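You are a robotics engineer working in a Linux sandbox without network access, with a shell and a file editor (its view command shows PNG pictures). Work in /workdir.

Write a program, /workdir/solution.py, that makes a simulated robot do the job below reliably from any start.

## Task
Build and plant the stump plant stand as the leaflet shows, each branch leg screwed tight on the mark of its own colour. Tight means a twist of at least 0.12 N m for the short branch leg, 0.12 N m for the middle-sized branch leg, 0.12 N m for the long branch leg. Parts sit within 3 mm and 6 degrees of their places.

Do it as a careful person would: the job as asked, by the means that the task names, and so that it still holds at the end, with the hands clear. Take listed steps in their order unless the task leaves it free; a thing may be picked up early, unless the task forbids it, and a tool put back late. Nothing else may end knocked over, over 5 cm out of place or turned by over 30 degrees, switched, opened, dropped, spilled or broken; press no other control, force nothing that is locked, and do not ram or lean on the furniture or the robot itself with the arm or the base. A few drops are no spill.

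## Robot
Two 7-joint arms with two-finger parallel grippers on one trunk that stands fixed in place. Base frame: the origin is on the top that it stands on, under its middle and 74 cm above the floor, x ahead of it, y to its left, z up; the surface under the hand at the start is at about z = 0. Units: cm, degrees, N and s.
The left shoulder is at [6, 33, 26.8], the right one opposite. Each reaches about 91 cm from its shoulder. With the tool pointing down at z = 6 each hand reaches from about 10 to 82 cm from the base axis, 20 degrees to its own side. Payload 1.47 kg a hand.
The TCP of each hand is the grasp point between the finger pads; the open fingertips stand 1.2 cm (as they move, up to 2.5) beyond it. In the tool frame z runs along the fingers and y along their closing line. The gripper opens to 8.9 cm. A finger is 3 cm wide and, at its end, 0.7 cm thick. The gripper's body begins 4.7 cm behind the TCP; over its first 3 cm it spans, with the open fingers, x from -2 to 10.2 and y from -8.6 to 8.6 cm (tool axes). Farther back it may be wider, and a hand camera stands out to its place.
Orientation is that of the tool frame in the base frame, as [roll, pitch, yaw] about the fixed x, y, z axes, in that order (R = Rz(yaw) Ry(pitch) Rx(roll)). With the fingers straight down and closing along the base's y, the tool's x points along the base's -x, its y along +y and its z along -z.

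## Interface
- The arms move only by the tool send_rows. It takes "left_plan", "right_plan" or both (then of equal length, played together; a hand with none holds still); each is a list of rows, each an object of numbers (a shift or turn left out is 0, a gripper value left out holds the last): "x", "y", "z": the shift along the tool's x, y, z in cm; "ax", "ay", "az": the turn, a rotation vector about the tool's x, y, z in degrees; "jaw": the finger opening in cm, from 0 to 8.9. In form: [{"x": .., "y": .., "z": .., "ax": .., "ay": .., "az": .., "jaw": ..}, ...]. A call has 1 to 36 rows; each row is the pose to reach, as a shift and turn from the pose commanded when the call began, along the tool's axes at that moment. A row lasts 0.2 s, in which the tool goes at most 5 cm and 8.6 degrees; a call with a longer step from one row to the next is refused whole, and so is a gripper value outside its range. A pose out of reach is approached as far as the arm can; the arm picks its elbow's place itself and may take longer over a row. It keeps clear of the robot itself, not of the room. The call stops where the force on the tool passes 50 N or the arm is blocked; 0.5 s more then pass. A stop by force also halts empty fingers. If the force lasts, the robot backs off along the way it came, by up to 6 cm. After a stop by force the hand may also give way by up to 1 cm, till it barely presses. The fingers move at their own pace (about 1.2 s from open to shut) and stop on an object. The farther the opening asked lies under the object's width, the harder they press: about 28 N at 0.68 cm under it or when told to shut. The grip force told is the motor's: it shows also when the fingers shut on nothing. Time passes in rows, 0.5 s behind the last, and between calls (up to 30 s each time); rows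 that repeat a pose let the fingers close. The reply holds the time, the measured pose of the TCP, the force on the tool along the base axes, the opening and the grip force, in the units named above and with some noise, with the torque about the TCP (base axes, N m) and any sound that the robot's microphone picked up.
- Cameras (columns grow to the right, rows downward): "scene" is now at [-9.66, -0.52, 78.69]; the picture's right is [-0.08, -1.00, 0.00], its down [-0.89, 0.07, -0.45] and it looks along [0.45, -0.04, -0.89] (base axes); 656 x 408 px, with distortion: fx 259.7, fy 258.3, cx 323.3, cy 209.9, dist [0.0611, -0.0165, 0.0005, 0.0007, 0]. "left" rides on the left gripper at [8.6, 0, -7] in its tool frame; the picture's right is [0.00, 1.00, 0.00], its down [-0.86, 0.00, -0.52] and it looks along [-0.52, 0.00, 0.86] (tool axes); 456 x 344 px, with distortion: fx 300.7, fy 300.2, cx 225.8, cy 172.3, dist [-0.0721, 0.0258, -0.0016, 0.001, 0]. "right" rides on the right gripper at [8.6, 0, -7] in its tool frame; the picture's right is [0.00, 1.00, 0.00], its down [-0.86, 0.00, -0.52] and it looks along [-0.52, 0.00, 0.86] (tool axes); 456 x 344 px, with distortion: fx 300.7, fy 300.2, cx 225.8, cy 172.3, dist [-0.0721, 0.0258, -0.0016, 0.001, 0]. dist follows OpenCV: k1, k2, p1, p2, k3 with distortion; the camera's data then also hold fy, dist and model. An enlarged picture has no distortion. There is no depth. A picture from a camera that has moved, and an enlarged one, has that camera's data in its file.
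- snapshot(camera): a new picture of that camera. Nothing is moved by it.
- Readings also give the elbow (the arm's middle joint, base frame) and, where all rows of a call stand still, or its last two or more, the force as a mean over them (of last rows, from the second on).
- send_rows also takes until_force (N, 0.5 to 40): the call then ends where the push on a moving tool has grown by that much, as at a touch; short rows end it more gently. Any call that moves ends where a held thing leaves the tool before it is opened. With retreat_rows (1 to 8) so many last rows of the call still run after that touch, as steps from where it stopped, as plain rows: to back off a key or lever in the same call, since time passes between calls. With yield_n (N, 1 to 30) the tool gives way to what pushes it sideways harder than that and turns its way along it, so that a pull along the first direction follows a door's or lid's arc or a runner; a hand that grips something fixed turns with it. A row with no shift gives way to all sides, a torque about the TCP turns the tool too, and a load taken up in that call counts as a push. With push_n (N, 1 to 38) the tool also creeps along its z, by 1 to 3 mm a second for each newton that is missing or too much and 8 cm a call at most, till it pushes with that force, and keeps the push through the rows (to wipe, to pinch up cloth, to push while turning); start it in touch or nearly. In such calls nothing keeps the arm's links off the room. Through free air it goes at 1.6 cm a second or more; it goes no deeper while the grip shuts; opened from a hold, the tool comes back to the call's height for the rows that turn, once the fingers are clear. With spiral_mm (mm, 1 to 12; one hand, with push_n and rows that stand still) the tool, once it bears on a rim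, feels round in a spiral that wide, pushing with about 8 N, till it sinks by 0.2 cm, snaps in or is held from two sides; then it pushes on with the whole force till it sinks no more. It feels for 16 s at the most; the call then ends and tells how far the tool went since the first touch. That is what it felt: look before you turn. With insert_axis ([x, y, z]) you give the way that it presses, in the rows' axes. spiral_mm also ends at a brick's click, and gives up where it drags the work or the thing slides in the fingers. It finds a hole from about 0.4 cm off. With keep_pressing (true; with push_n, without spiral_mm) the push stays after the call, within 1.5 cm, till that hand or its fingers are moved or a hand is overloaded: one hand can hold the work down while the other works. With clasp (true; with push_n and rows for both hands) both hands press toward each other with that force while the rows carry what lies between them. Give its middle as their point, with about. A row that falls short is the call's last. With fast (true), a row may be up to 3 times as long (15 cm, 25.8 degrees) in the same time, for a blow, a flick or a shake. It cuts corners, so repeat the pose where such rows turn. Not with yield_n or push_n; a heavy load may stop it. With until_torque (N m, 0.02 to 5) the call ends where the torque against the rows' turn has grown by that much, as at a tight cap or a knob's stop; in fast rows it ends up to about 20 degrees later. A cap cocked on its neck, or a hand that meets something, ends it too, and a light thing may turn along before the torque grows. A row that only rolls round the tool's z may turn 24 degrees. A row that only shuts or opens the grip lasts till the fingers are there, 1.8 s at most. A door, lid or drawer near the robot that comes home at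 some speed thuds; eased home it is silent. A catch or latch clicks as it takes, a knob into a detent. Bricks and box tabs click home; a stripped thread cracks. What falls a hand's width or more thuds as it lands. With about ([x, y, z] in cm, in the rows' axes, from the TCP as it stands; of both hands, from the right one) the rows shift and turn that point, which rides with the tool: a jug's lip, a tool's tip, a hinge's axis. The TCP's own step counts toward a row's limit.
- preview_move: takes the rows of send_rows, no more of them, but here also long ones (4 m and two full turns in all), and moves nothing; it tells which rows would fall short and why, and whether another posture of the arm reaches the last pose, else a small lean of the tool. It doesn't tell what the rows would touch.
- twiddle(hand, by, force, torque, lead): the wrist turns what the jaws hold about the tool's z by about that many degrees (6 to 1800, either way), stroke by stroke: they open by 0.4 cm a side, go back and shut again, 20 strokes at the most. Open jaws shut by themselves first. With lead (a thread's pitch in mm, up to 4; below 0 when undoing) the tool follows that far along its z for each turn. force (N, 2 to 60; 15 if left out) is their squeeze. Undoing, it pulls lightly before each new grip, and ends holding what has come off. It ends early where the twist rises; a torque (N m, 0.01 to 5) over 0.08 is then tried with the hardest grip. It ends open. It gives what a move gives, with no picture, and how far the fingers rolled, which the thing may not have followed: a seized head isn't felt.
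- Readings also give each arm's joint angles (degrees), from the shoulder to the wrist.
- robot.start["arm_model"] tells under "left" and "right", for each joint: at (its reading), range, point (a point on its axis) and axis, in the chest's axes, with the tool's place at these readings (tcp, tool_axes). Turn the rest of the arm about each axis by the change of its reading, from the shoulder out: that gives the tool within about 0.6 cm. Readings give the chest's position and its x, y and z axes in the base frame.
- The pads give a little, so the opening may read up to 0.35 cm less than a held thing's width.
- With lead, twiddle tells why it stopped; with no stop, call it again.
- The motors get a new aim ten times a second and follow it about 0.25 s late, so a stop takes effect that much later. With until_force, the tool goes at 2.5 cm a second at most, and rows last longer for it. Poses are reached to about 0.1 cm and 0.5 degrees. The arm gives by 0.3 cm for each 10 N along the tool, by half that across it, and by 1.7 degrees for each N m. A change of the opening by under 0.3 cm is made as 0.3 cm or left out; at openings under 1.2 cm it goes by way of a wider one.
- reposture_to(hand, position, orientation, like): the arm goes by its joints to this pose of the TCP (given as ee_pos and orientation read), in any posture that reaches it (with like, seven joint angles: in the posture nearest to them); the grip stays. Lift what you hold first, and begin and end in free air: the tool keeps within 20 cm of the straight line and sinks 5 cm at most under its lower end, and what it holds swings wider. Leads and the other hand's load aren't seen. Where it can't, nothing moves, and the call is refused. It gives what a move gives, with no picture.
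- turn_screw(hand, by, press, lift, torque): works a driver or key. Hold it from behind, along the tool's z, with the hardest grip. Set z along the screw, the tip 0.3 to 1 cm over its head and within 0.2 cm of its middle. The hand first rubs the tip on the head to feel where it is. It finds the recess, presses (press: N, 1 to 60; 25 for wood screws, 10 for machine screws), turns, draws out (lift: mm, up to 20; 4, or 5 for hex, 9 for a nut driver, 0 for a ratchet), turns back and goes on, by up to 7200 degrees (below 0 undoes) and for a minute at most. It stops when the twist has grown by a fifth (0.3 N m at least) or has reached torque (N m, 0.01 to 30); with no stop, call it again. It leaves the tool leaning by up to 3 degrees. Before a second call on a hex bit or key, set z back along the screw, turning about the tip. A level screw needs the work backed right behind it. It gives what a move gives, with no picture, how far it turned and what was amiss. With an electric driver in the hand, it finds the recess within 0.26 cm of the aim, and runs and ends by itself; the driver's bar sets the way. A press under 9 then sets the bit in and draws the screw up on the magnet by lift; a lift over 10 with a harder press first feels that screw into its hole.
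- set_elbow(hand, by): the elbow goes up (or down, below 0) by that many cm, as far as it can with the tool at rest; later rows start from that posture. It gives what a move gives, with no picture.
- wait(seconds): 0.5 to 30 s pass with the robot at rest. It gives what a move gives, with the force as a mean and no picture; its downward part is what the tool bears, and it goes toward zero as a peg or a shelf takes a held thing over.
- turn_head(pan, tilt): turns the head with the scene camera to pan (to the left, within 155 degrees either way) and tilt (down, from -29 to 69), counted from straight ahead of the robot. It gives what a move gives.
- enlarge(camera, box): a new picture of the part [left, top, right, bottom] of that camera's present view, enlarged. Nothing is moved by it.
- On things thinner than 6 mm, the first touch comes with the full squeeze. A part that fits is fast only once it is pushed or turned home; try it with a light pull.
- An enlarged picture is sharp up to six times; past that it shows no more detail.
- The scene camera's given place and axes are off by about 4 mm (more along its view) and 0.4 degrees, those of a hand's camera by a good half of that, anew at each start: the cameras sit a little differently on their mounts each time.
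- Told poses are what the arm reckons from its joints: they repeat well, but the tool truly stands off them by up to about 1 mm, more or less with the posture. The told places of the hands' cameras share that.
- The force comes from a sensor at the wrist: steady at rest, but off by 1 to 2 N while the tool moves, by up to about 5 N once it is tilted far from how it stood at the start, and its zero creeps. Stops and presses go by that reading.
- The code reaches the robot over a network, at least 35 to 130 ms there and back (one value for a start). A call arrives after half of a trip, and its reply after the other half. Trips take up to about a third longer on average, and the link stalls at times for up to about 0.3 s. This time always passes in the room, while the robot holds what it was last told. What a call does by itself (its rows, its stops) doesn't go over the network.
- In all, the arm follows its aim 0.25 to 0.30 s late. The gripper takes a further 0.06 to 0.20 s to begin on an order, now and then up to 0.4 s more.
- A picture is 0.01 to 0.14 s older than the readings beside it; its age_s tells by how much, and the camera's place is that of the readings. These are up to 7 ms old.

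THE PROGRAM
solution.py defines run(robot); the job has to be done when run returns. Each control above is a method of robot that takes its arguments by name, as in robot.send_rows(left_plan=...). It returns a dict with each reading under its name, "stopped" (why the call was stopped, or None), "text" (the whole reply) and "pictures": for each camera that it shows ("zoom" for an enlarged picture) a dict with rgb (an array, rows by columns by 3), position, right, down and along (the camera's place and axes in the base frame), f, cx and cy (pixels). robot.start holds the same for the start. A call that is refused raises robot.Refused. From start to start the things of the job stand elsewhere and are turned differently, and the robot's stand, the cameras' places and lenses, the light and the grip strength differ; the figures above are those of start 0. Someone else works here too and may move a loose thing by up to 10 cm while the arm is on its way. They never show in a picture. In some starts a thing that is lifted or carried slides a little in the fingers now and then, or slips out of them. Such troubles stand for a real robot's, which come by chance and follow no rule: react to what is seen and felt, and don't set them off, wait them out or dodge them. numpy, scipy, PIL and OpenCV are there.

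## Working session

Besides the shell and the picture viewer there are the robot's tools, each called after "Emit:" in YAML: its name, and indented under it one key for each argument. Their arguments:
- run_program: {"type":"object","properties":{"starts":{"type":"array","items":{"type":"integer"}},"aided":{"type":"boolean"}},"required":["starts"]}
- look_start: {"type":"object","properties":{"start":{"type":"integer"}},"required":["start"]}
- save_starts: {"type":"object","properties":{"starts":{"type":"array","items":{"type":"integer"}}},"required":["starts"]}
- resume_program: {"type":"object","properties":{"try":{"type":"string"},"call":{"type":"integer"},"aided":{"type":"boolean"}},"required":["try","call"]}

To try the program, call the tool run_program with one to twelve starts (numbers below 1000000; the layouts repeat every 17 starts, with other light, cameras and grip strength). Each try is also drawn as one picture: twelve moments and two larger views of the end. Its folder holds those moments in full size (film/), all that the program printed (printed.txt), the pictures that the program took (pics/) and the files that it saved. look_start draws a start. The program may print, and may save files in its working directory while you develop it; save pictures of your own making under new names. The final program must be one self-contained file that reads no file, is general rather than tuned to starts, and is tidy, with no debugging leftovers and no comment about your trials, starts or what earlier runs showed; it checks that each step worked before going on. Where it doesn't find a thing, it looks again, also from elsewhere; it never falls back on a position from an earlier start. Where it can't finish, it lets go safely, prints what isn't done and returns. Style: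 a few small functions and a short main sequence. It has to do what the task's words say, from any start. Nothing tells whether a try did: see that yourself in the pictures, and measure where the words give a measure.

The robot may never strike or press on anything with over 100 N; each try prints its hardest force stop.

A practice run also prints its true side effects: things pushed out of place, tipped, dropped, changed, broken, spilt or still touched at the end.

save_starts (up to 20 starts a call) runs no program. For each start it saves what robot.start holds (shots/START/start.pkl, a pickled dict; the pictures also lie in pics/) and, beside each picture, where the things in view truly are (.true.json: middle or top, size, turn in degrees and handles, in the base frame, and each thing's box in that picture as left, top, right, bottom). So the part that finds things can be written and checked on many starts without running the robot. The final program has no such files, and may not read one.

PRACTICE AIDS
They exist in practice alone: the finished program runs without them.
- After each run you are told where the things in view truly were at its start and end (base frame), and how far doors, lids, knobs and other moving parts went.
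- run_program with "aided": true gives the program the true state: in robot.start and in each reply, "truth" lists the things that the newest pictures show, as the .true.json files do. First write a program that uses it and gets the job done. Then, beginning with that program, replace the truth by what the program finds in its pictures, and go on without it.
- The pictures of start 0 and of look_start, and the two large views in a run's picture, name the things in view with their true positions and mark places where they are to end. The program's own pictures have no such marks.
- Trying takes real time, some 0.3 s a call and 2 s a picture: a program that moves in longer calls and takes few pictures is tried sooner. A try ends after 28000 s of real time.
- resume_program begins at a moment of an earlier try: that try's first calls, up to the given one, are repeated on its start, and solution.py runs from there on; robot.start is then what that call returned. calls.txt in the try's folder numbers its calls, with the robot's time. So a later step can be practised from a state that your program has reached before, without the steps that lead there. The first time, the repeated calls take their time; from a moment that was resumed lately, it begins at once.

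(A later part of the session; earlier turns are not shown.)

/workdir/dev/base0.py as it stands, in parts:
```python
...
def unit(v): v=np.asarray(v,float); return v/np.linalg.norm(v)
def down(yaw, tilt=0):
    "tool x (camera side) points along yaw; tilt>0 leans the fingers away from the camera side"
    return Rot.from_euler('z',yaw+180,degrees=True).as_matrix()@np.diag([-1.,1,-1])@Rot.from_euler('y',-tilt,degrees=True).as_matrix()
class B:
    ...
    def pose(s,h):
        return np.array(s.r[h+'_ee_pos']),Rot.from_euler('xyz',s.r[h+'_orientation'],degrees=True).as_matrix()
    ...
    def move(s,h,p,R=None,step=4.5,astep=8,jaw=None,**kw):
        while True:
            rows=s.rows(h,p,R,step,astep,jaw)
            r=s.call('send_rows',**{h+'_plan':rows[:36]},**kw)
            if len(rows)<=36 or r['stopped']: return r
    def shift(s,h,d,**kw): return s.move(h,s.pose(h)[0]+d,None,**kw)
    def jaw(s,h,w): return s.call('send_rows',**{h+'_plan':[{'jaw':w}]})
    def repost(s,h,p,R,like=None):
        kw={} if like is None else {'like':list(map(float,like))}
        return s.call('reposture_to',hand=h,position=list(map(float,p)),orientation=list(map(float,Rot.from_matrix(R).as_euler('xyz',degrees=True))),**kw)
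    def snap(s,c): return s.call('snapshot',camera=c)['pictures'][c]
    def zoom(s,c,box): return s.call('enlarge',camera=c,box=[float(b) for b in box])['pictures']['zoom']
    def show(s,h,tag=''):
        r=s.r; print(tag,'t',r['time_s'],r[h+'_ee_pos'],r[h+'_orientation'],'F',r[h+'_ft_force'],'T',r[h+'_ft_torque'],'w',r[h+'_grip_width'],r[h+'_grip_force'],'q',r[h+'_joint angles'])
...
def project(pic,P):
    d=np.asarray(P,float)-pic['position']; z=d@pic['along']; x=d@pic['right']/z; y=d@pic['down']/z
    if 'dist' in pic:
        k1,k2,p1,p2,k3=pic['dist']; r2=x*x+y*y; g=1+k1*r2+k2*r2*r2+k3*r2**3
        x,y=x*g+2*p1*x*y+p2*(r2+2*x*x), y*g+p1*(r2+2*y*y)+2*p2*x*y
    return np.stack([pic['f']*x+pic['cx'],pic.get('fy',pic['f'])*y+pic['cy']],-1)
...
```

Emit:
run_program:
  starts: [0,5,11,8]
  aided: true

```text
start 0: the program ran to its end; ended at 12 s after 6 calls; force stops 0; side effects: none; picture: runs/004_start0/film.png
truly, at the start (base frame, cm): stump foot middle [30.9, -17.6, 2.9], turned 38.0 degrees; log slice middle [13.6, 9.3, 1.0], turned 37.0 degrees; pot saucer middle [42.2, -27.9, 0.8], turned -34.0 degrees; orange thumb pot middle [65.6, -31.0, 2.1], turned 32.0 degrees; log slice middle [6.8, -10.2, 1.0], turned 103.0 degrees; pot saucer middle [50.2, -36.5, 0.8], turned -17.0 degrees; blue thumb pot middle [53.6, -28.3, 2.1], turned -59.0 degrees; barrel cactus middle [41.9, -44.9, 3.2], turned -132.0 degrees; log slice middle [21.5, -2.3, 1.0], turned 143.0 degrees; pot saucer middle [69.4, -16.1, 0.8], turned -72.0 degrees; yellow thumb pot middle [61.6, -39.6, 2.1], turned 119.0 degrees; column cactus middle [50.6, -46.3, 4.0], turned 58.0 degrees; short branch leg middle [24.6, 2.6, 1.1], turned -139.0 degrees; middle-sized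 branch leg middle [21.8, 14.7, 1.1], turned -20.0 degrees; long branch leg middle [25.7, 9.7, 5.9], turned -39.0 degrees; plant stand leaflet middle [52.5, 6.3, 13.3], turned -43.0 degrees
truly, at the end (base frame, cm): stump foot middle [30.9, -17.6, 2.9], turned 38.0 degrees; log slice middle [13.6, 9.3, 1.0], turned 37.0 degrees; pot saucer middle [42.2, -27.9, 0.8], turned -34.0 degrees; orange thumb pot middle [65.6, -31.0, 2.1], turned 32.0 degrees; rosette succulent middle [28.8, -39.9, 2.9], turned -162.0 degrees; log slice middle [6.8, -10.2, 1.0], turned 103.0 degrees; pot saucer middle [50.2, -36.5, 0.8], turned -17.0 degrees; blue thumb pot middle [53.6, -28.3, 2.1], turned -59.0 degrees; barrel cactus middle [41.9, -44.9, 3.2], turned -132.0 degrees; log slice middle [21.5, -2.3, 1.0], turned 143.0 degrees; pot saucer middle [69.4, -16.1, 0.8], turned -72.0 degrees; yellow thumb pot middle [61.6, -39.6, 2.1], turned 119.0 degrees; column cactus middle [50.6, -46.3, 4.0], turned 58.0 degrees; short branch leg middle [24.6, 2.6, 1.1], turned -139.0 degrees; middle-sized branch leg middle [21.8, 14.7, 1.1], turned -20.0 degrees; long branch leg middle [25.7, 9.7, 5.9], turned -39.0 degrees
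 was blocked (forearm on something outside); the commanded pose is now the measured one']
 t 10.6 [10.0, -70.02, 45.0] [-179.8, -0.1, 89.8] F [0.1, -0.5, -0.1] T [0.08, 0.01, 0.01] w 8.88 0.1 q [13.8, -47.3, -50.0, 92.4, -38.9, 116.5, -134.7]
['the left forearm leant on something, up to 27 N', 'hardest press of base, trunk or arm so far: 52 N', 'stops so far: 1']
{'name': 'stump foot', 'centre': [30.9, -17.6, 2.9], 'size': [20.0, 18.0, 5.8], 'yaw': 38.0, 'tilt': 0, 'foot_top_z': [0.0, 5.8]}
{'name': 'log slice', 'centre': [13.6, 9.3, 1.0], 'size': [8.4, 5.8, 2.0], 'yaw': 37.0, 'tilt': 0, 'foot_top_z': [0.0, 2.0]}
{'name': 'pot saucer', 'centre': [42.2, -27.9, 0.8], 'size': [5.2, 5.2, 1.6], 'yaw': -34.0, 'tilt': 0, 'foot_top_z': [0.0, 1.6]}
{'name': 'orange thumb pot', 'centre': [65.6, -31.0, 2.1], 'size': [4.8, 4.8, 4.1], 'yaw': 32.0, 'tilt': 0, 'foot_top_z': [0.0, 4.1]}
{'name': 'rosette succulent', 'centre': [28.8, -39.9, 2.9], 'size': [3.8, 3.8, 5.8], 'yaw': -162.0, 'tilt': 0, 'foot_top_z': [0.0, 5.8]}
{'name': 'log slice', 'centre': [6.8, -10.2, 1.0], 'size': [8.4, 5.8, 2.0], 'yaw': 103.0, 'tilt': 0, 'foot_top_z': [0.0, 2.0]}
{'name': 'pot saucer', 'centre': [50.2, -36.5, 0.8], 'size': [5.2, 5.2, 1.6], 'yaw': -17.0, 'tilt': 0, 'foot_top_z': [0.0, 1.6]}
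{'name': 'blue thumb pot', 'centre': [53.6, -28.3, 2.1], 'size': [4.8, 4.8, 4.1], 'yaw': -59.0, 'tilt': 0, 'foot_top_z': [0.0, 4.1]}
{'name': 'barrel cactus', 'centre': [41.9, -44.9, 3.2], 'size': [3.7, 3.7, 6.4], 'yaw': -132.0, 'tilt': 0, 'foot_top_z': [0.0, 6.4]}
{'name': 'log slice', 'centre': [21.5, -2.3, 1.0], 'size': [8.4, 5.8, 2.0], 'yaw': 143.0, 'tilt': 0, 'foot_top_z': [0.0, 2.0]}
{'name': 'pot saucer', 'centre': [69.4, -16.1, 0.8], 'size': [5.2, 5.2, 1.6], 'yaw': -72.0, 'tilt': 0, 'foot_top_z': [0.0, 1.6]}
{'name': 'yellow thumb pot', 'centre': [61.6, -39.6, 2.1], 'size': [4.8, 4.8, 4.1], 'yaw': 119.0, 'tilt': 0, 'foot_top_z': [0.0, 4.1]}
{'name': 'column cactus', 'centre': [50.6, -46.3, 4.0], 'size': [3.7, 3.7, 8.0], 'yaw': 58.0, 'tilt': 0, 'foot_top_z': [0.0, 8.0]}
{'name': 'short branch leg', 'centre': [24.6, 2.6, 1.1], 'size': [2.2, 2.2, 4.1], 'yaw': -139.0, 'tilt': 90, 'foot_top_z': [-0.2, 2.4]}
{'name': 'middle-sized branch leg', 'centre': [21.8, 14.7, 1.1], 'size': [2.2, 2.2, 6.7], 'yaw': -20.0, 'tilt': 90, 'foot_top_z': [0.0, 2.2]}
{'name': 'long branch leg', 'centre': [25.7, 9.7, 5.9], 'size': [2.2, 2.2, 9.3], 'yaw': -39.0, 'tilt': 0, 'foot_top_z': [1.2, 10.5]}
real 17.207489490509033

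start 5: the program ran to its end; ended at 9 s after 6 calls; force stops 0; side effects: none; picture: runs/004_start5/film.png
truly, at the start (base frame, cm): stump foot middle [27.3, -11.8, 2.9], turned -93.0 degrees; log slice middle [34.8, 5.1, 1.0], turned 6.0 degrees; pot saucer middle [27.7, -28.9, 0.8], turned 15.0 degrees; orange thumb pot middle [54.8, -41.6, 2.1], turned 70.0 degrees; rosette succulent middle [42.4, -15.5, 2.9], turned -64.0 degrees; log slice middle [22.9, 22.5, 1.0], turned 17.0 degrees; pot saucer middle [24.8, -39.8, 0.8], turned -132.0 degrees; blue thumb pot middle [46.2, -43.4, 2.1], turned 159.0 degrees; log slice middle [34.6, 19.0, 1.0], turned -40.0 degrees; pot saucer middle [37.7, -31.0, 0.8], turned -78.0 degrees; yellow thumb pot middle [43.6, -23.0, 2.1], turned 123.0 degrees; column cactus middle [41.6, -5.2, 4.0], turned 16.0 degrees; short branch leg middle [32.6, 27.1, 1.1], turned 172.0 degrees; middle-sized branch leg middle [21.0, 13.8, 1.1], turned -154.0 degrees; long branch leg middle [45.6, 23.7, 5.9], turned -86.0 degrees; plant stand leaflet middle [61.6, -6.8, 13.3], turned -90.0 degrees
truly, at the end (base frame, cm): stump foot middle [27.3, -11.8, 2.9], turned -93.0 degrees; log slice middle [34.8, 5.1, 1.0], turned 6.0 degrees; pot saucer middle [27.7, -28.9, 0.8], turned 15.0 degrees; orange thumb pot middle [54.8, -41.6, 2.1], turned 70.0 degrees; rosette succulent middle [42.4, -15.5, 2.9], turned -64.0 degrees; log slice middle [22.9, 22.5, 1.0], turned 17.0 degrees; pot saucer middle [24.8, -39.8, 0.8], turned -132.0 degrees; blue thumb pot middle [46.2, -43.4, 2.1], turned 159.0 degrees; log slice middle [34.6, 19.0, 1.0], turned -40.0 degrees; pot saucer middle [37.7, -31.0, 0.8], turned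 -78.0 degrees; yellow thumb pot middle [43.6, -23.0, 2.1], turned 123.0 degrees; column cactus middle [41.6, -5.2, 4.0], turned 16.0 degrees; short branch leg middle [32.6, 27.1, 1.1], turned 172.0 degrees; middle-sized branch leg middle [21.0, 13.8, 1.1], turned -154.0 degrees; long branch leg middle [45.6, 23.7, 5.9], turned -86.0 degrees
 t 4.8 [10.13, 69.71, 45.1] [179.4, 1.4, -90.2] F [6.3, -12.2, 2.9] T [1.17, 0.56, -0.14] w 8.87 0.1 q [13.0, -48.2, -48.2, 94.2, -40.0, 116.0, -134.1]
[]
 t 7.5 [10.12, -70.04, 45.01] [179.8, -0.2, 90.1] F [0.4, -0.2, 0.2] T [0.03, 0.05, -0.01] w 8.87 0.0 q [13.4, -47.0, -50.2, 92.4, -38.3, 116.0, -135.2]
[]
{'name': 'stump foot', 'centre': [27.3, -11.8, 2.9], 'size': [20.0, 18.0, 5.8], 'yaw': -93.0, 'tilt': 0, 'foot_top_z': [0.0, 5.8]}
{'name': 'log slice', 'centre': [34.8, 5.1, 1.0], 'size': [8.4, 5.8, 2.0], 'yaw': 6.0, 'tilt': 0, 'foot_top_z': [0.0, 2.0]}
{'name': 'pot saucer', 'centre': [27.7, -28.9, 0.8], 'size': [5.2, 5.2, 1.6], 'yaw': 15.0, 'tilt': 0, 'foot_top_z': [0.0, 1.6]}
{'name': 'orange thumb pot', 'centre': [54.8, -41.6, 2.1], 'size': [4.8, 4.8, 4.1], 'yaw': 70.0, 'tilt': 0, 'foot_top_z': [0.0, 4.1]}
{'name': 'rosette succulent', 'centre': [42.4, -15.5, 2.9], 'size': [3.8, 3.8, 5.8], 'yaw': -64.0, 'tilt': 0, 'foot_top_z': [0.0, 5.8]}
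{'name': 'log slice', 'centre': [22.9, 22.5, 1.0], 'size': [8.4, 5.8, 2.0], 'yaw': 17.0, 'tilt': 0, 'foot_top_z': [0.0, 2.0]}
{'name': 'pot saucer', 'centre': [24.8, -39.8, 0.8], 'size': [5.2, 5.2, 1.6], 'yaw': -132.0, 'tilt': 0, 'foot_top_z': [0.0, 1.6]}
{'name': 'blue thumb pot', 'centre': [46.2, -43.4, 2.1], 'size': [4.8, 4.8, 4.1], 'yaw': 159.0, 'tilt': 0, 'foot_top_z': [0.0, 4.1]}
{'name': 'log slice', 'centre': [34.6, 19.0, 1.0], 'size': [8.4, 5.8, 2.0], 'yaw': -40.0, 'tilt': 0, 'foot_top_z': [0.0, 2.0]}
{'name': 'pot saucer', 'centre': [37.7, -31.0, 0.8], 'size': [5.2, 5.2, 1.6], 'yaw': -78.0, 'tilt': 0, 'foot_top_z': [0.0, 1.6]}
{'name': 'yellow thumb pot', 'centre': [43.6, -23.0, 2.1], 'size': [4.8, 4.8, 4.1], 'yaw': 123.0, 'tilt': 0, 'foot_top_z': [0.0, 4.1]}
{'name': 'column cactus', 'centre': [41.6, -5.2, 4.0], 'size': [3.7, 3.7, 8.0], 'yaw': 16.0, 'tilt': 0, 'foot_top_z': [0.0, 8.0]}
{'name': 'short branch leg', 'centre': [32.6, 27.1, 1.1], 'size': [2.2, 2.2, 4.1], 'yaw': 172.0, 'tilt': 90, 'foot_top_z': [0.0, 2.2]}
{'name': 'middle-sized branch leg', 'centre': [21.0, 13.8, 1.1], 'size': [2.2, 2.2, 6.7], 'yaw': -154.0, 'tilt': 90, 'foot_top_z': [0.0, 2.2]}
{'name': 'long branch leg', 'centre': [45.6, 23.7, 5.9], 'size': [2.2, 2.2, 9.3], 'yaw': -86.0, 'tilt': 0, 'foot_top_z': [1.2, 10.5]}
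real 13.62097978591919

start 11: the program ran to its end; ended at 8 s after 6 calls; force stops 1, the hardest at 50 N; side effects: none; picture: runs/004_start11/film.png
truly, at the start (base frame, cm): stump foot middle [22.4, -18.3, 2.9], turned -84.0 degrees; log slice middle [13.9, -0.9, 1.0], turned 36.0 degrees; pot saucer middle [39.8, -21.7, 0.8], turned -146.0 degrees; orange thumb pot middle [19.2, -34.6, 2.1], turned -117.0 degrees; rosette succulent middle [43.2, -46.8, 2.9], turned 9.0 degrees; log slice middle [22.8, 11.4, 1.0], turned 65.0 degrees; barrel cactus middle [34.3, -49.3, 3.2], turned 48.0 degrees; log slice middle [33.1, 1.1, 1.0], turned -95.0 degrees; yellow thumb pot middle [26.9, -44.1, 2.1], turned -1.0 degrees; column cactus middle [36.1, -34.1, 4.0], turned 54.0 degrees; short branch leg middle [44.3, -8.5, 1.1], turned 171.0 degrees; middle-sized branch leg middle [38.5, -28.9, 1.1], turned 65.0 degrees; long branch leg middle [42.5, 11.4, 5.9], turned -95.0 degrees; plant stand leaflet middle [58.0, -19.5, 13.3], turned -90.0 degrees; peg strip middle [42.0, 5.4, 1.1], turned -95.0 degrees
truly, at the end (base frame, cm): stump foot middle [22.4, -18.3, 2.9], turned -84.0 degrees; log slice middle [13.9, -0.9, 1.0], turned 36.0 degrees; pot saucer middle [39.8, -21.7, 0.8], turned -146.0 degrees; orange thumb pot middle [19.2, -34.6, 2.1], turned -117.0 degrees; rosette succulent middle [43.2, -46.8, 2.9], turned 9.0 degrees; log slice middle [22.8, 11.4, 1.0], turned 65.0 degrees; barrel cactus middle [34.3, -49.3, 3.2], turned 48.0 degrees; log slice middle [33.1, 1.1, 1.0], turned -95.0 degrees; yellow thumb pot middle [26.9, -44.1, 2.1], turned -1.0 degrees; column cactus middle [36.1, -34.1, 4.0], turned 54.0 degrees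; short branch leg middle [44.3, -8.5, 1.1], turned 171.0 degrees; middle-sized branch leg middle [38.5, -28.9, 1.1], turned 65.0 degrees; long branch leg middle [42.5, 11.4, 5.9], turned -95.0 degrees
  stopped reposture_to stopped (left hand): the force on the tool passed its limit at 50 N (the readings are from after the stop); the commanded pose is now the measured one
 t 4.4 [24.39, 60.52, 52.92] [177.6, 7.9, -109.6] F [2.2, -5.7, -0.7] T [0.49, 0.18, -0.12] w 8.88 0.1 q [19.1, -33.9, -36.4, 86.5, -30.6, 116.0, -137.3]
['stops so far: 1, the hardest at 50 N', 'stopped (left hand): the force on the tool passed its limit at 50 N (the readings are from after the stop); the commanded pose is now the measured one']
 t 6.2 [9.83, -70.05, 44.96] [179.8, -0.2, 89.9] F [0.1, -0.3, 0.3] T [0.03, 0.01, 0.0] w 8.88 0.1 q [12.8, -47.0, -50.2, 92.6, -38.3, 115.9, -135.5]
['stops so far: 1, the hardest at 50 N']
{'name': 'stump foot', 'centre': [22.4, -18.3, 2.9], 'size': [20.0, 18.0, 5.8], 'yaw': -84.0, 'tilt': 0, 'foot_top_z': [0.0, 5.8]}
{'name': 'log slice', 'centre': [13.9, -0.9, 1.0], 'size': [8.4, 5.8, 2.0], 'yaw': 36.0, 'tilt': 0, 'foot_top_z': [0.0, 2.0]}
{'name': 'pot saucer', 'centre': [39.8, -21.7, 0.8], 'size': [5.2, 5.2, 1.6], 'yaw': -146.0, 'tilt': 0, 'foot_top_z': [0.0, 1.6]}
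{'name': 'orange thumb pot', 'centre': [19.2, -34.6, 2.1], 'size': [4.8, 4.8, 4.1], 'yaw': -117.0, 'tilt': 0, 'foot_top_z': [0.0, 4.1]}
{'name': 'rosette succulent', 'centre': [43.2, -46.8, 2.9], 'size': [3.8, 3.8, 5.8], 'yaw': 9.0, 'tilt': 0, 'foot_top_z': [0.0, 5.8]}
{'name': 'log slice', 'centre': [22.8, 11.4, 1.0], 'size': [8.4, 5.8, 2.0], 'yaw': 65.0, 'tilt': 0, 'foot_top_z': [0.0, 2.0]}
{'name': 'barrel cactus', 'centre': [34.3, -49.3, 3.2], 'size': [3.7, 3.7, 6.4], 'yaw': 48.0, 'tilt': 0, 'foot_top_z': [0.0, 6.4]}
{'name': 'log slice', 'centre': [33.1, 1.1, 1.0], 'size': [8.4, 5.8, 2.0], 'yaw': -95.0, 'tilt': 0, 'foot_top_z': [0.0, 2.0]}
{'name': 'yellow thumb pot', 'centre': [26.9, -44.1, 2.1], 'size': [4.8, 4.8, 4.1], 'yaw': -1.0, 'tilt': 0, 'foot_top_z': [0.0, 4.1]}
{'name': 'column cactus', 'centre': [36.1, -34.1, 4.0], 'size': [3.7, 3.7, 8.0], 'yaw': 54.0, 'tilt': 0, 'foot_top_z': [0.0, 8.0]}
{'name': 'short branch leg', 'centre': [44.3, -8.5, 1.1], 'size': [2.2, 2.2, 4.1], 'yaw': 171.0, 'tilt': 90, 'foot_top_z': [0.0, 2.2]}
{'name': 'middle-sized branch leg', 'centre': [38.5, -28.9, 1.1], 'size': [2.2, 2.2, 6.7], 'yaw': 65.0, 'tilt': 90, 'foot_top_z': [0.0, 2.2]}
{'name': 'long branch leg', 'centre': [42.5, 11.4, 5.9], 'size': [2.2, 2.2, 9.3], 'yaw': -95.0, 'tilt': 0, 'foot_top_z': [1.2, 10.5]}
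real 11.39980936050415

start 8: the program ran to its end; ended at 8 s after 6 calls; force stops 0; side effects: none; picture: runs/004_start8/film.png
truly, at the start (base frame, cm): stump foot middle [38.1, 3.7, 2.9], turned -176.0 degrees; log slice middle [58.1, 4.5, 1.0], turned -148.0 degrees; pot saucer middle [4.3, 15.9, 0.8], turned 178.0 degrees; orange thumb pot middle [16.6, 14.6, 2.1], turned 85.0 degrees; rosette succulent middle [39.0, -10.8, 2.9], turned -91.0 degrees; log slice middle [74.7, 1.8, 1.0], turned -70.0 degrees; pot saucer middle [3.7, -18.8, 0.8], turned 96.0 degrees; blue thumb pot middle [18.7, -3.6, 2.1], turned 141.0 degrees; barrel cactus middle [32.4, -12.4, 3.2], turned -68.0 degrees; log slice middle [71.3, -22.5, 1.0], turned 150.0 degrees; pot saucer middle [11.9, -12.7, 0.8], turned 94.0 degrees; yellow thumb pot middle [10.1, 6.3, 2.1], turned -12.0 degrees; column cactus middle [10.9, -22.4, 4.0], turned -90.0 degrees; short branch leg middle [56.7, -11.9, 1.1], turned 169.0 degrees; middle-sized branch leg middle [21.4, -18.7, 1.1], turned 81.0 degrees; long branch leg middle [61.0, -17.1, 5.9], turned -177.0 degrees
truly, at the end (base frame, cm): stump foot middle [38.1, 3.7, 2.9], turned -176.0 degrees; log slice middle [58.1, 4.5, 1.0], turned -148.0 degrees; pot saucer middle [4.3, 15.9, 0.8], turned 178.0 degrees; orange thumb pot middle [16.6, 14.6, 2.1], turned 85.0 degrees; rosette succulent middle [39.0, -10.8, 2.9], turned -91.0 degrees; log slice middle [74.7, 1.8, 1.0], turned -70.0 degrees; pot saucer middle [3.7, -18.8, 0.8], turned 96.0 degrees; blue thumb pot middle [18.7, -3.6, 2.1], turned 141.0 degrees; barrel cactus middle [32.4, -12.4, 3.2], turned -68.0 degrees; log slice middle [71.3, -22.5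, 1.0], turned 150.0 degrees; pot saucer middle [11.9, -12.7, 0.8], turned 94.0 degrees; yellow thumb pot middle [10.1, 6.3, 2.1], turned -12.0 degrees; column cactus middle [10.9, -22.4, 4.0], turned -90.0 degrees; short branch leg middle [56.7, -11.9, 1.1], turned 169.0 degrees; middle-sized branch leg middle [21.4, -18.7, 1.1], turned 81.0 degrees; long branch leg middle [61.0, -17.1, 5.9], turned -177.0 degrees
 t 4.4 [9.79, 70.02, 44.94] [-179.8, -0.1, -89.9] F [-0.4, 0.2, 0.3] T [-0.01, -0.04, 0.0] w 8.87 0.0 q [12.8, -47.3, -49.9, 92.9, -38.5, 115.9, -135.2]
[]
 t 7.2 [10.19, -70.02, 44.95] [179.9, -0.1, 90.1] F [0.0, 0.3, 0.3] T [-0.05, 0.01, 0.0] w 8.87 0.0 q [12.9, -46.7, -50.2, 92.8, -38.1, 115.6, -135.4]
[]
{'name': 'stump foot', 'centre': [38.1, 3.7, 2.9], 'size': [20.0, 18.0, 5.8], 'yaw': -176.0, 'tilt': 0, 'foot_top_z': [0.0, 5.8]}
{'name': 'log slice', 'centre': [58.1, 4.5, 1.0], 'size': [8.4, 5.8, 2.0], 'yaw': -148.0, 'tilt': 0, 'foot_top_z': [0.0, 2.0]}
{'name': 'pot saucer', 'centre': [4.3, 15.9, 0.8], 'size': [5.2, 5.2, 1.6], 'yaw': 178.0, 'tilt': 0, 'foot_top_z': [0.0, 1.6]}
{'name': 'orange thumb pot', 'centre': [16.6, 14.6, 2.1], 'size': [4.8, 4.8, 4.1], 'yaw': 85.0, 'tilt': 0, 'foot_top_z': [0.0, 4.1]}
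{'name': 'rosette succulent', 'centre': [39.0, -10.8, 2.9], 'size': [3.8, 3.8, 5.8], 'yaw': -91.0, 'tilt': 0, 'foot_top_z': [0.0, 5.8]}
{'name': 'log slice', 'centre': [74.7, 1.8, 1.0], 'size': [8.4, 5.8, 2.0], 'yaw': -70.0, 'tilt': 0, 'foot_top_z': [0.0, 2.0]}
{'name': 'pot saucer', 'centre': [3.7, -18.8, 0.8], 'size': [5.2, 5.2, 1.6], 'yaw': 96.0, 'tilt': 0, 'foot_top_z': [0.0, 1.6]}
{'name': 'blue thumb pot', 'centre': [18.7, -3.6, 2.1], 'size': [4.8, 4.8, 4.1], 'yaw': 141.0, 'tilt': 0, 'foot_top_z': [0.0, 4.1]}
{'name': 'barrel cactus', 'centre': [32.4, -12.4, 3.2], 'size': [3.7, 3.7, 6.4], 'yaw': -68.0, 'tilt': 0, 'foot_top_z': [0.0, 6.4]}
{'name': 'log slice', 'centre': [71.3, -22.5, 1.0], 'size': [8.4, 5.8, 2.0], 'yaw': 150.0, 'tilt': 0, 'foot_top_z': [0.0, 2.0]}
{'name': 'pot saucer', 'centre': [11.9, -12.7, 0.8], 'size': [5.2, 5.2, 1.6], 'yaw': 94.0, 'tilt': 0, 'foot_top_z': [0.0, 1.6]}
{'name': 'yellow thumb pot', 'centre': [10.1, 6.3, 2.1], 'size': [4.8, 4.8, 4.1], 'yaw': -12.0, 'tilt': 0, 'foot_top_z': [0.0, 4.1]}
{'name': 'column cactus', 'centre': [10.9, -22.4, 4.0], 'size': [3.7, 3.7, 8.0], 'yaw': -90.0, 'tilt': 0, 'foot_top_z': [0.0, 8.0]}
{'name': 'short branch leg', 'centre': [56.7, -11.9, 1.1], 'size': [2.2, 2.2, 4.1], 'yaw': 169.0, 'tilt': 90, 'foot_top_z': [0.0, 2.2]}
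{'name': 'middle-sized branch leg', 'centre': [21.4, -18.7, 1.1], 'size': [2.2, 2.2, 6.7], 'yaw': 81.0, 'tilt': 90, 'foot_top_z': [0.0, 2.2]}
{'name': 'long branch leg', 'centre': [61.0, -17.1, 5.9], 'size': [2.2, 2.2, 9.3], 'yaw': -177.0, 'tilt': 0, 'foot_top_z': [1.2, 10.5]}
real 12.97147798538208
```

```bash
cd /workdir; ls runs
```

```text
002_start1
003_start5
004_start0
004_start11
004_start5
004_start8
```

```bash
cd /workdir/runs; python3 -c "
from PIL import Image
import numpy as np,glob
a=[np.array(Image.open(sorted(glob.glob(f'004_start{s}/pics/*scene.png'))[-1]).convert('RGB')) for s in (0,5,11,8)]
Image.fromarray(np.vstack([np.hstack(a[0:2]),np.hstack(a[2:4])])).save('/tmp/l.png')
"; head -5 004_start0/printed.txt; ls 004_start0/film
```

```text
  stopped reposture_to stopped (left hand): the arm was blocked (forearm on something outside); the commanded pose is now the measured one
 t 4.5 [19.29, 62.84, 53.5] [-178.4, 9.0, -102.1] F [0.3, 0.5, -0.8] T [-0.02, 0.04, 0.02] w 8.88 0.0 q [33.0, -48.3, -35.0, 85.2, -43.7, 125.6, -124.6]
['the left forearm leant on something, up to 67 N', 'hardest press of base, trunk or arm so far: 52 N', 'stops so far: 1', 'stopped (left hand): the arm was blocked (forearm on something outside); the commanded pose is now the measured one']
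 t 10.6 [10.0, -70.02, 45.0] [-179.8, -0.1, 89.8] F [0.1, -0.5, -0.1] T [0.08, 0.01, 0.01] w 8.88 0.1 q [13.8, -47.3, -50.0, 92.4, -38.9, 116.5, -134.7]
['the left forearm leant on something, up to 27 N', 'hardest press of base, trunk or arm so far: 52 N', 'stops so far: 1']
00_0s.png
01_0s.png
02_11s.png
03_11s.png
04_11s.png
05_11s.png
06_12s.png
07_12s.png
08_12s.png
09_12s.png
10_12s.png
11_12s.png
```

View /tmp/l.png

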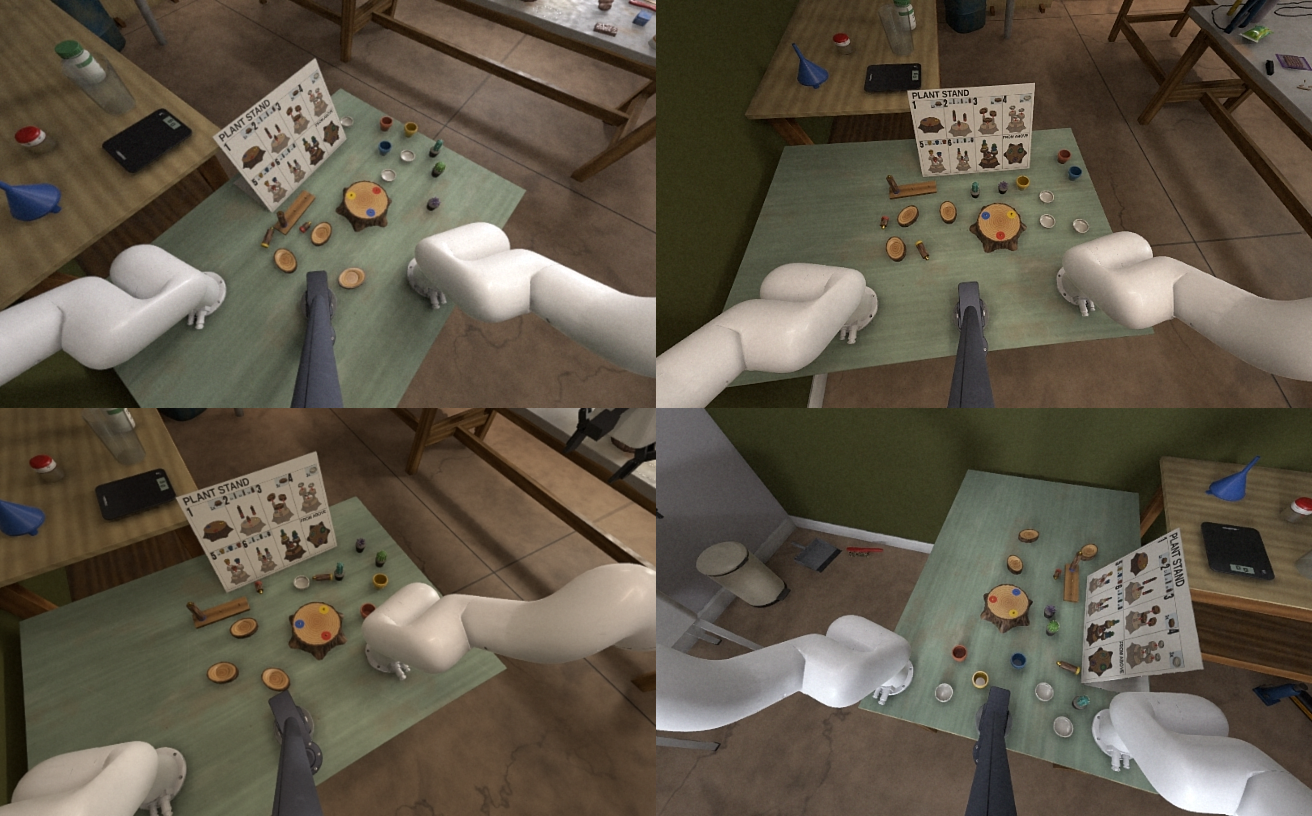

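```bash
cd /workdir; cat > dev/kin0.py <<'E'
def rodr(a,t):
    K=np.array([[0,-a[2],a[1]],[a[2],0,-a[0]],[-a[1],a[0],0]])
    return np.eye(3)+np.sin(t)[:,None,None]*K+(1-np.cos(t))[:,None,None]*(K@K)
class Arm:
    def __init__(s,start,h):
        m=start['arm_model'][h]; c=np.array(start['chest position']); A=np.array(start['chest axes']).T
        s.at=np.array(m['at']); s.lo,s.hi=np.array(m['range']).T
        s.pt=np.array(m['point'])@A.T+c; s.ax=np.array([unit(a) for a in m['axis']])@A.T
        s.tcp=A@np.array(m['tcp'])+c; s.Rt=A@np.array(m['tool_axes']).T; s.sign=np.sign(s.ax[0][2])
    def fk(s,q):
        q=np.radians(np.atleast_2d(q)-s.at); n=len(q)
        R=np.tile(np.eye(3),(n,1,1)); t=np.zeros((n,3)); P=[];A=[]
        for i in range(7):
            p=R@s.pt[i]+t; P.append(p); A.append(R@s.ax[i])
            R=R@rodr(s.ax[i],q[:,i]); t=p-R@s.pt[i]
        return R@s.tcp+t,R@s.Rt,np.stack(P,1),np.stack(A,1)
    def ik(s,p,R,q,it=60,pull=0.0):
        q=np.array(np.atleast_2d(q),float); q0=q.copy()
        for k in range(it):
            x,Q,P,A=s.fk(q)
            e=np.c_[p-x,20*Rot.from_matrix(R@Q.transpose(0,2,1)).as_rotvec()]
            J=np.concatenate([np.cross(A,x[:,None]-P),20*A],2).transpose(0,2,1)
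            Ji=J.transpose(0,2,1)@np.linalg.inv(J@J.transpose(0,2,1)+1.0*np.eye(6))
            d=np.degrees((Ji@e[...,None])[...,0])
            if pull and k<it-10:
                w=np.zeros_like(q); w[:,[2,4]]=-pull*q[:,[2,4]]
                d+=w-(Ji@J@w[...,None])[...,0]
            d*=np.minimum(1,20/np.abs(d).max(1,keepdims=True).clip(1e-9))
            q=np.clip(q+d,s.lo+2,s.hi-2)
        return q,np.linalg.norm(e,axis=1)
    def solve(s,p,R):
        az=np.degrees(np.arctan2(p[1]-s.pt[0][1],p[0]-s.pt[0][0]))*s.sign
        seeds=np.array([[az,0,0,110,0,70,q7] for q7 in (-120,0,120)],float)
        q,e=s.ik(np.array(p,float),R,seeds,pull=0.3)
        k=np.argmin(e*100+np.abs(q[:,[2,4]]).sum(1)); return q[k],e[k]
def goto(b,h,p,R):
    if not hasattr(b,'arms'): b.arms={k:Arm(b.robot.start,k) for k in ('left','right')}
    q,e=b.arms[h].solve(p,R)
    if e>0.1: print('IK miss',e)
    return b.repost(h,p,R,like=q)
def aim(target,dist,yaw,tilt):
    "tool pose whose camera sees target in the picture's middle"
    R=down(yaw,tilt); return np.array(target,float)-R@(np.array([8.6,0,-7])+dist*np.array([-.518,0,.856])),R
E
cat dev/base0.py dev/kin0.py > /tmp/t.py; cat >> /tmp/t.py <<'E'
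np.set_printoptions(precision=2,suppress=True)
st=pickle.load(open('shots/0/start.pkl','rb'))
for h in ('left','right'):
    a=Arm(st,h); x,R,P,A=a.fk(np.zeros(7)); print(h,x,R,P,A,sep='\n')
    print(a.solve([40,0,10],down(0)),a.solve([40,0,10],down(180)))
    for s in (1,6):
        s1=pickle.load(open(f'shots/{s}/start.pkl','rb')); print(a.fk(s1[h+'_joint angles'])[0],s1[h+'_ee_pos'])
print(down(0),down(0,30))
E
python3 /tmp/t.py
```

```text
left
[[ -4.1   32.99 115.03]]
[[[-1. -0. -0.]
  [ 0. -1. -0.]
  [-0. -0.  1.]]]
[[[  6.    32.98  26.8 ]
  [  6.    32.98  26.8 ]
  [  6.    32.98  56.11]
  [ 11.25  32.98  56.11]
  [  3.5   32.98  90.36]
  [  3.5   32.98  90.36]
  [ -4.1   32.98 100.05]]]
[[[ 0.  0. -1.]
  [-0.  1.  0.]
  [ 0. -0. -1.]
  [ 0.  1.  0.]
  [ 0. -0. -1.]
  [ 0.  1.  0.]
  [ 0.  0. -1.]]]
(array([ 44.14,  11.16,  -0.  , 126.04,   0.  ,  42.81,  44.14]), np.float64(2.1239798248148565e-14)) (array([  44.12,   11.14,   -0.  ,  126.06,   -0.  ,   42.8 , -135.88]), np.float64(2.755343383242236e-14))
[[45.9   5.73 23.47]] [45.9, 5.78, 23.43]
[[38.59 -6.77 35.04]] [38.58, -6.77, 35.02]
right
[[ -4.09 -33.03 115.02]]
[[[-1.  0. -0.]
  [-0. -1.  0.]
  [-0.  0.  1.]]]
[[[  6.   -33.02  26.8 ]
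  [  6.   -33.02  26.8 ]
  [  6.   -33.02  56.11]
  [ 11.26 -33.02  56.1 ]
  [  3.51 -33.02  90.35]
  [  3.51 -33.02  90.35]
  [ -4.09 -33.03 100.04]]]
[[[ 0.  0.  1.]
  [-0.  1.  0.]
  [ 0. -0.  1.]
  [-0.  1. -0.]
  [-0.  0.  1.]
  [-0.  1. -0.]
  [-0.  0.  1.]]]
(array([ 44.17,  11.18,   0.  , 126.  ,   0.  ,  42.82,  44.17]), np.float64(1.4642765076998396e-14)) (array([  44.17,   11.17,    0.  ,  126.01,    0.  ,   42.82, -135.83]), np.float64(5.050731204566925e-14))
[[ 43.81 -36.03  28.52]] [43.82, -36.0, 28.5]
[[  6.85 -73.04  33.95]] [6.83, -73.04, 33.94]
[[ 1. -0.  0.]
 [-0. -1.  0.]
 [ 0.  0. -1.]] [[ 0.87 -0.   -0.5 ]
 [-0.   -1.    0.  ]
 [-0.5   0.   -0.87]]
```

```bash
cd /workdir; cat dev/base0.py dev/kin0.py > solution.py; cat >> solution.py <<'E'
def run(robot):
    b=B(robot); t0=time.time(); out={}
    def zoom_at(c,pic,P,half,tag):
        u=project(pic,P); z=b.zoom(c,[u[0]-half*1.4,u[1]-half,u[0]+half*1.4,u[1]+half]); out[tag]=(z,dict(b.r,pictures=None))
    sc=robot.start['pictures']['scene']
    for h in ('left','right'):
        p,R=b.pose(h); b.move(h,[p[0],p[1],40],R)
    t=time.time(); goto(b,'right',[30,-45,40],down(-30)); print('repost',time.time()-t,b.r['time_s'])
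    P=np.array([28,-2,36.]); v=unit(sc['position']-P); z=unit(np.cross(v,np.cross([0,-1,0],v))); 
    R=np.c_[-v,np.cross(z,-v),z]
    goto(b,'left',P,R); b.show('left')
    for w in (8.9,5.2,2.2):
        t=time.time(); b.jaw('left',w); print('jaw',time.time()-t,b.r['time_s'],b.r['left_grip_width'])
        t=time.time(); zoom_at('scene',sc,P-z*8,60,f'jaw{w}'); print('zoom',time.time()-t)
    R=R@Rot.from_euler('z',90,degrees=True).as_matrix()
    goto(b,'left',P,R); zoom_at('scene',sc,P-z*8,60,'side')
    b.jaw('left',8.9)
    tr={t['name']:np.array(t['centre']) for t in robot.start['truth']}
    def look(h,name,P,yaw,tilt,dist=16,half=70):
        p,R=aim(P,dist,yaw,tilt); p0,R0=b.pose(h)
        b.move(h,[p0[0],p0[1],max(p0[2],18)])
        goto(b,h,[p[0],p[1],max(p[2],18)],R); b.move(h,p,R)
        z=b.zoom(h,[228-half*1.326,172-half,228+half*1.326,172+half]); out[name]=(z,dict(b.r,pictures=None))
    look('left','slice',[22.9,22.5,1],180,0,22)
    look('left','slice2',[22.9,22.5,1],180,25,26)
    look('left','mid',[21,13.8,1],90,-20,22)
    look('left','short',[32.6,27.1,1],180,20,26,50)
    look('left','long',[45.6,21.7,5],180,25,32)
    goto(b,'left',[30,30,40],down(0))
    look('right','stump',[27.3,-11.8,5],90,-25,26,100)
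    look('right','stump2',[27.3,-11.8,5],-90,25,32,100)
    look('right','saucer',[37.7,-31,1],-90,25,26,50)
    look('right','pot',[43.6,-23,2],-90,25,26,50)
    look('right','ros',[42.4,-15.5,3],-120,25,30,50)
    look('right','col',[41.6,-5.2,4],-120,25,32,50)
    b.shift('right',[0,0,25])
    for P,yaw in (([60,-35,42],-100),([25,-50,36],0)):
        goto(b,'right',P,down(yaw)); b.snap('right'); print([(t['name'],t['centre']) for t in b.r['truth'] if 'barrel' in t['name']])
    pickle.dump(out,open('geo.pkl','wb'))
    print('real',time.time()-t0,b.r['time_s'])
E
```

```text
(no output)
```

Emit:
run_program:
  starts: [5]
  aided: true

```text
start 5: the program crashed; ended at 24 s after 19 calls; force stops 0; side effects: none; picture: runs/005_start5/film.png
truly, at the start (base frame, cm): stump foot middle [27.3, -11.8, 2.9], turned -93.0 degrees; log slice middle [34.8, 5.1, 1.0], turned 6.0 degrees; pot saucer middle [27.7, -28.9, 0.8], turned 15.0 degrees; orange thumb pot middle [54.8, -41.6, 2.1], turned 70.0 degrees; rosette succulent middle [42.4, -15.5, 2.9], turned -64.0 degrees; log slice middle [22.9, 22.5, 1.0], turned 17.0 degrees; pot saucer middle [24.8, -39.8, 0.8], turned -132.0 degrees; blue thumb pot middle [46.2, -43.4, 2.1], turned 159.0 degrees; log slice middle [34.6, 19.0, 1.0], turned -40.0 degrees; pot saucer middle [37.7, -31.0, 0.8], turned -78.0 degrees; yellow thumb pot middle [43.6, -23.0, 2.1], turned 123.0 degrees; column cactus middle [41.6, -5.2, 4.0], turned 16.0 degrees; short branch leg middle [32.6, 27.1, 1.1], turned 172.0 degrees; middle-sized branch leg middle [21.0, 13.8, 1.1], turned -154.0 degrees; long branch leg middle [45.6, 23.7, 5.9], turned -86.0 degrees; plant stand leaflet middle [61.6, -6.8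, 13.3], turned -90.0 degrees
truly, at the end (base frame, cm): stump foot middle [27.3, -11.8, 2.9], turned -93.0 degrees; log slice middle [34.8, 5.1, 1.0], turned 6.0 degrees; pot saucer middle [27.7, -28.9, 0.8], turned 15.0 degrees; orange thumb pot middle [54.8, -41.6, 2.1], turned 70.0 degrees; rosette succulent middle [42.4, -15.5, 2.9], turned -64.0 degrees; log slice middle [22.9, 22.5, 1.0], turned 17.0 degrees; pot saucer middle [24.8, -39.8, 0.8], turned -132.0 degrees; blue thumb pot middle [46.2, -43.4, 2.1], turned 159.0 degrees; barrel cactus middle [11.2, -43.2, 3.2], turned -2.0 degrees; log slice middle [34.6, 19.0, 1.0], turned -40.0 degrees; pot saucer middle [37.7, -31.0, 0.8], turned -78.0 degrees; yellow thumb pot middle [43.6, -23.0, 2.1], turned 123.0 degrees; column cactus middle [41.6, -5.2, 4.0], turned 16.0 degrees; middle-sized branch leg middle [21.0, 13.8, 1.1], turned -154.0 degrees; long branch leg middle [45.6, 23.7, 5.9], turned -86.0 degrees; peg strip middle [46.0, 17.7, 1.1], turned -86.0 degrees
repost 3.4254143238067627 6.6
 t 10.1 [27.99, -1.95, 35.97] [88.5, 49.3, -2.2] F [-0.6, 1.3, 0.6] T [0.03, -0.02, 0.19] w 8.87 0.0 q [102.8, -66.1, -51.2, 157.0, 100.5, 11.3, -7.6]
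jaw 0.8635520935058594 10.8 8.87
zoom 1.1046690940856934
jaw 1.069899082183838 12.2 5.2
zoom 1.2179279327392578
jaw 1.5323655605316162 13.7 2.19
zoom 1.000436782836914
Traceback (most recent call last):
  File "solution.py", line 117, in run
    look('left','slice2',[22.9,22.5,1],180,25,26)
    ~~~~^^^^^^^^^^^^^^^^^^^^^^^^^^^^^^^^^^^^^^^^^
  File "solution.py", line 114, in look
    goto(b,h,[p[0],p[1],max(p[2],18)],R); b.move(h,p,R)
    ~~~~^^^^^^^^^^^^^^^^^^^^^^^^^^^^^^^^
  File "solution.py", line 89, in goto
    return b.repost(h,p,R,like=q)
           ~~~~~~~~^^^^^^^^^^^^^^
  File "solution.py", line 36, in repost
    return s.call('reposture_to',hand=h,position=list(map(float,p)),orientation=list(map(float,Rot.from_matrix(R).as_euler('xyz',degrees=True))),**kw)
           ~~~~~~^^^^^^^^^^^^^^^^^^^^^^^^^^^^^^^^^^^^^^^^^^^^^^^^^^^^^^^^^^^^^^^^^^^^^^^^^^^^^^^^^^^^^^^^^^^^^^^^^^^^^^^^^^^^^^^^^^^^^^^^^^^^^^^^^^^^^
  File "solution.py", line 11, in call
    r=getattr(s.robot,name)(**kw); s.r.update(r);
Refused: it found no way there; nothing moved
```

```bash
cd /workdir; ls runs/005*
```

```text
calls.txt
film
film.png
pics
printed.txt
solution.py
```

```bash
cd /workdir/runs/005_start5/pics; ls; cat 006_zoom.json; python3 -c "
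from PIL import Image
import numpy as np,glob
a=[np.array(Image.open(f).convert('RGB')) for f in sorted(glob.glob('*zoom.png'))][:4]
Image.fromarray(np.vstack([np.hstack(a[0:2]),np.hstack(a[2:4])])).save('/tmp/l.png')
"
```

```text
000_left.json
000_left.png
000_right.json
000_right.png
000_scene.json
000_scene.png
007_zoom.json
007_zoom.png
010_zoom.json
010_zoom.png
012_zoom.json
012_zoom.png
014_zoom.json
014_zoom.png
020_zoom.json
020_zoom.pngcat: 006_zoom.json: No such file or directory
```

View /tmp/l.png

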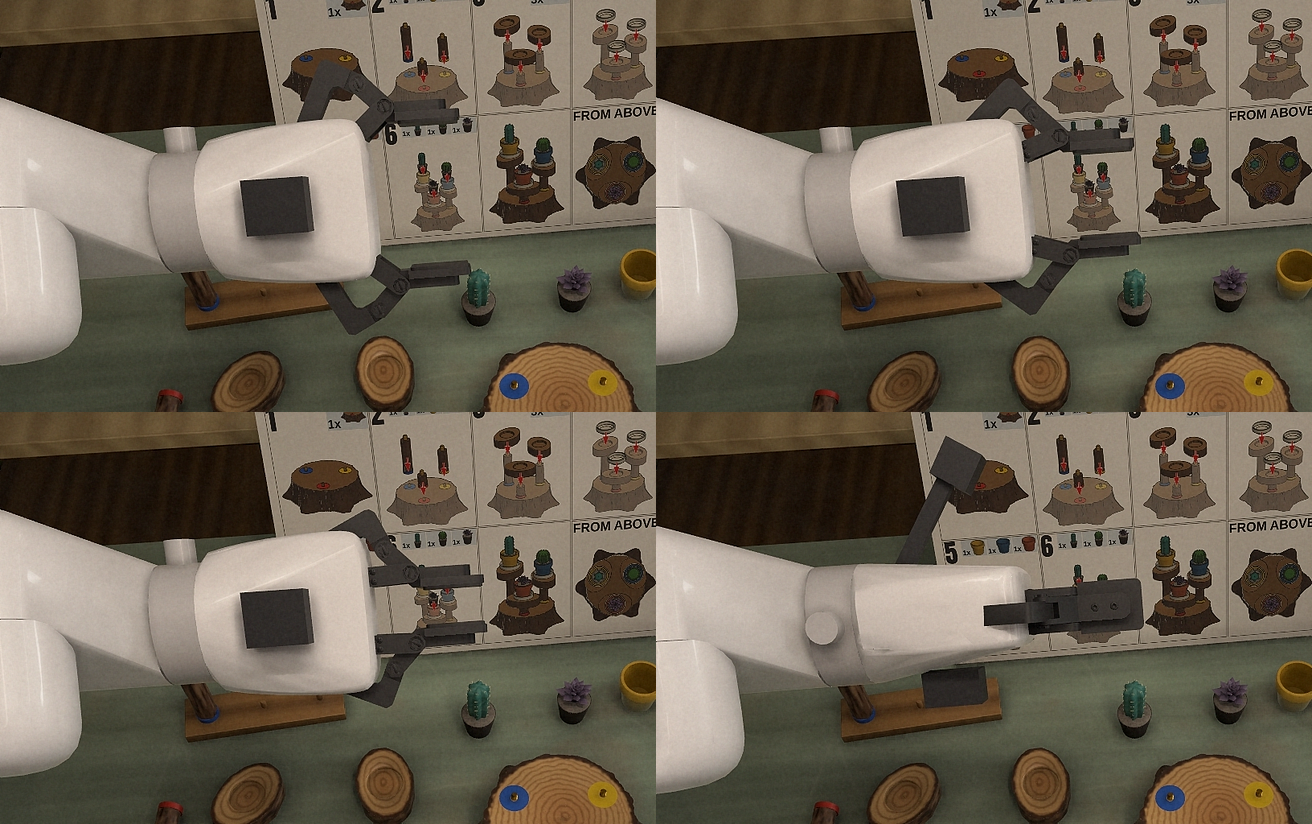

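```bash
cd /workdir; cat dev/base0.py > /tmp/t.py; cat >> /tmp/t.py <<'E'
import json,cv2
from PIL import Image
def load(f):
    p=json.load(open(f+'.json')); p={k:(np.array(v) if isinstance(v,list) else v) for k,v in p.items()}; p['rgb']=np.array(Image.open(f+'.png').convert('RGB')); return p
sc=load('runs/005_start5/pics/000_scene')
P=np.array([28,-2,36.]); v=unit(sc['position']-P); z=unit(np.cross(v,np.cross([0,-1,0],v))); R=np.c_[-v,np.cross(z,-v),z]
out=[]
S=24
for n,ax,off in (('007',R[:,1],-1.0*R[:,0]),('010',R[:,1],-1.0*R[:,0]),('012',R[:,1],-1*R[:,0]),('014',R[:,1],0*v)):
    p=load(f'runs/005_start5/pics/{n}_zoom')
    a,b_=np.meshgrid(np.arange(-22*S,4*S)/S,np.arange(11*S,-10*S,-1)/S)
    W=P+off+a[...,None]*z+b_[...,None]*ax
    u=project(p,W).astype(np.float32); im=cv2.remap(p['rgb'],u[...,0],u[...,1],cv2.INTER_LINEAR)
    im=(255*(im/255.)**0.6).astype(np.uint8)
    for k in range(-22,4,2):
        cv2.line(im,((k+22)*S,0),((k+22)*S,999),(255,0,0) if k==0 else (0,160,255),1); cv2.putText(im,str(k),((k+22)*S+2,12),0,.4,(255,255,0))
    for k in range(-10,11,2):
        cv2.line(im,(0,(11-k)*S),(999,(11-k)*S),(255,0,0) if k==0 else (0,160,255),1); cv2.putText(im,str(k),(2,(11-k)*S-2),0,.4,(255,0,0))
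    out.append(im)
Image.fromarray(np.vstack([np.hstack(out[:2]),np.hstack(out[2:])])).save('/tmp/l.png')
E
python3 /tmp/t.py
```

```text
(no output)
```

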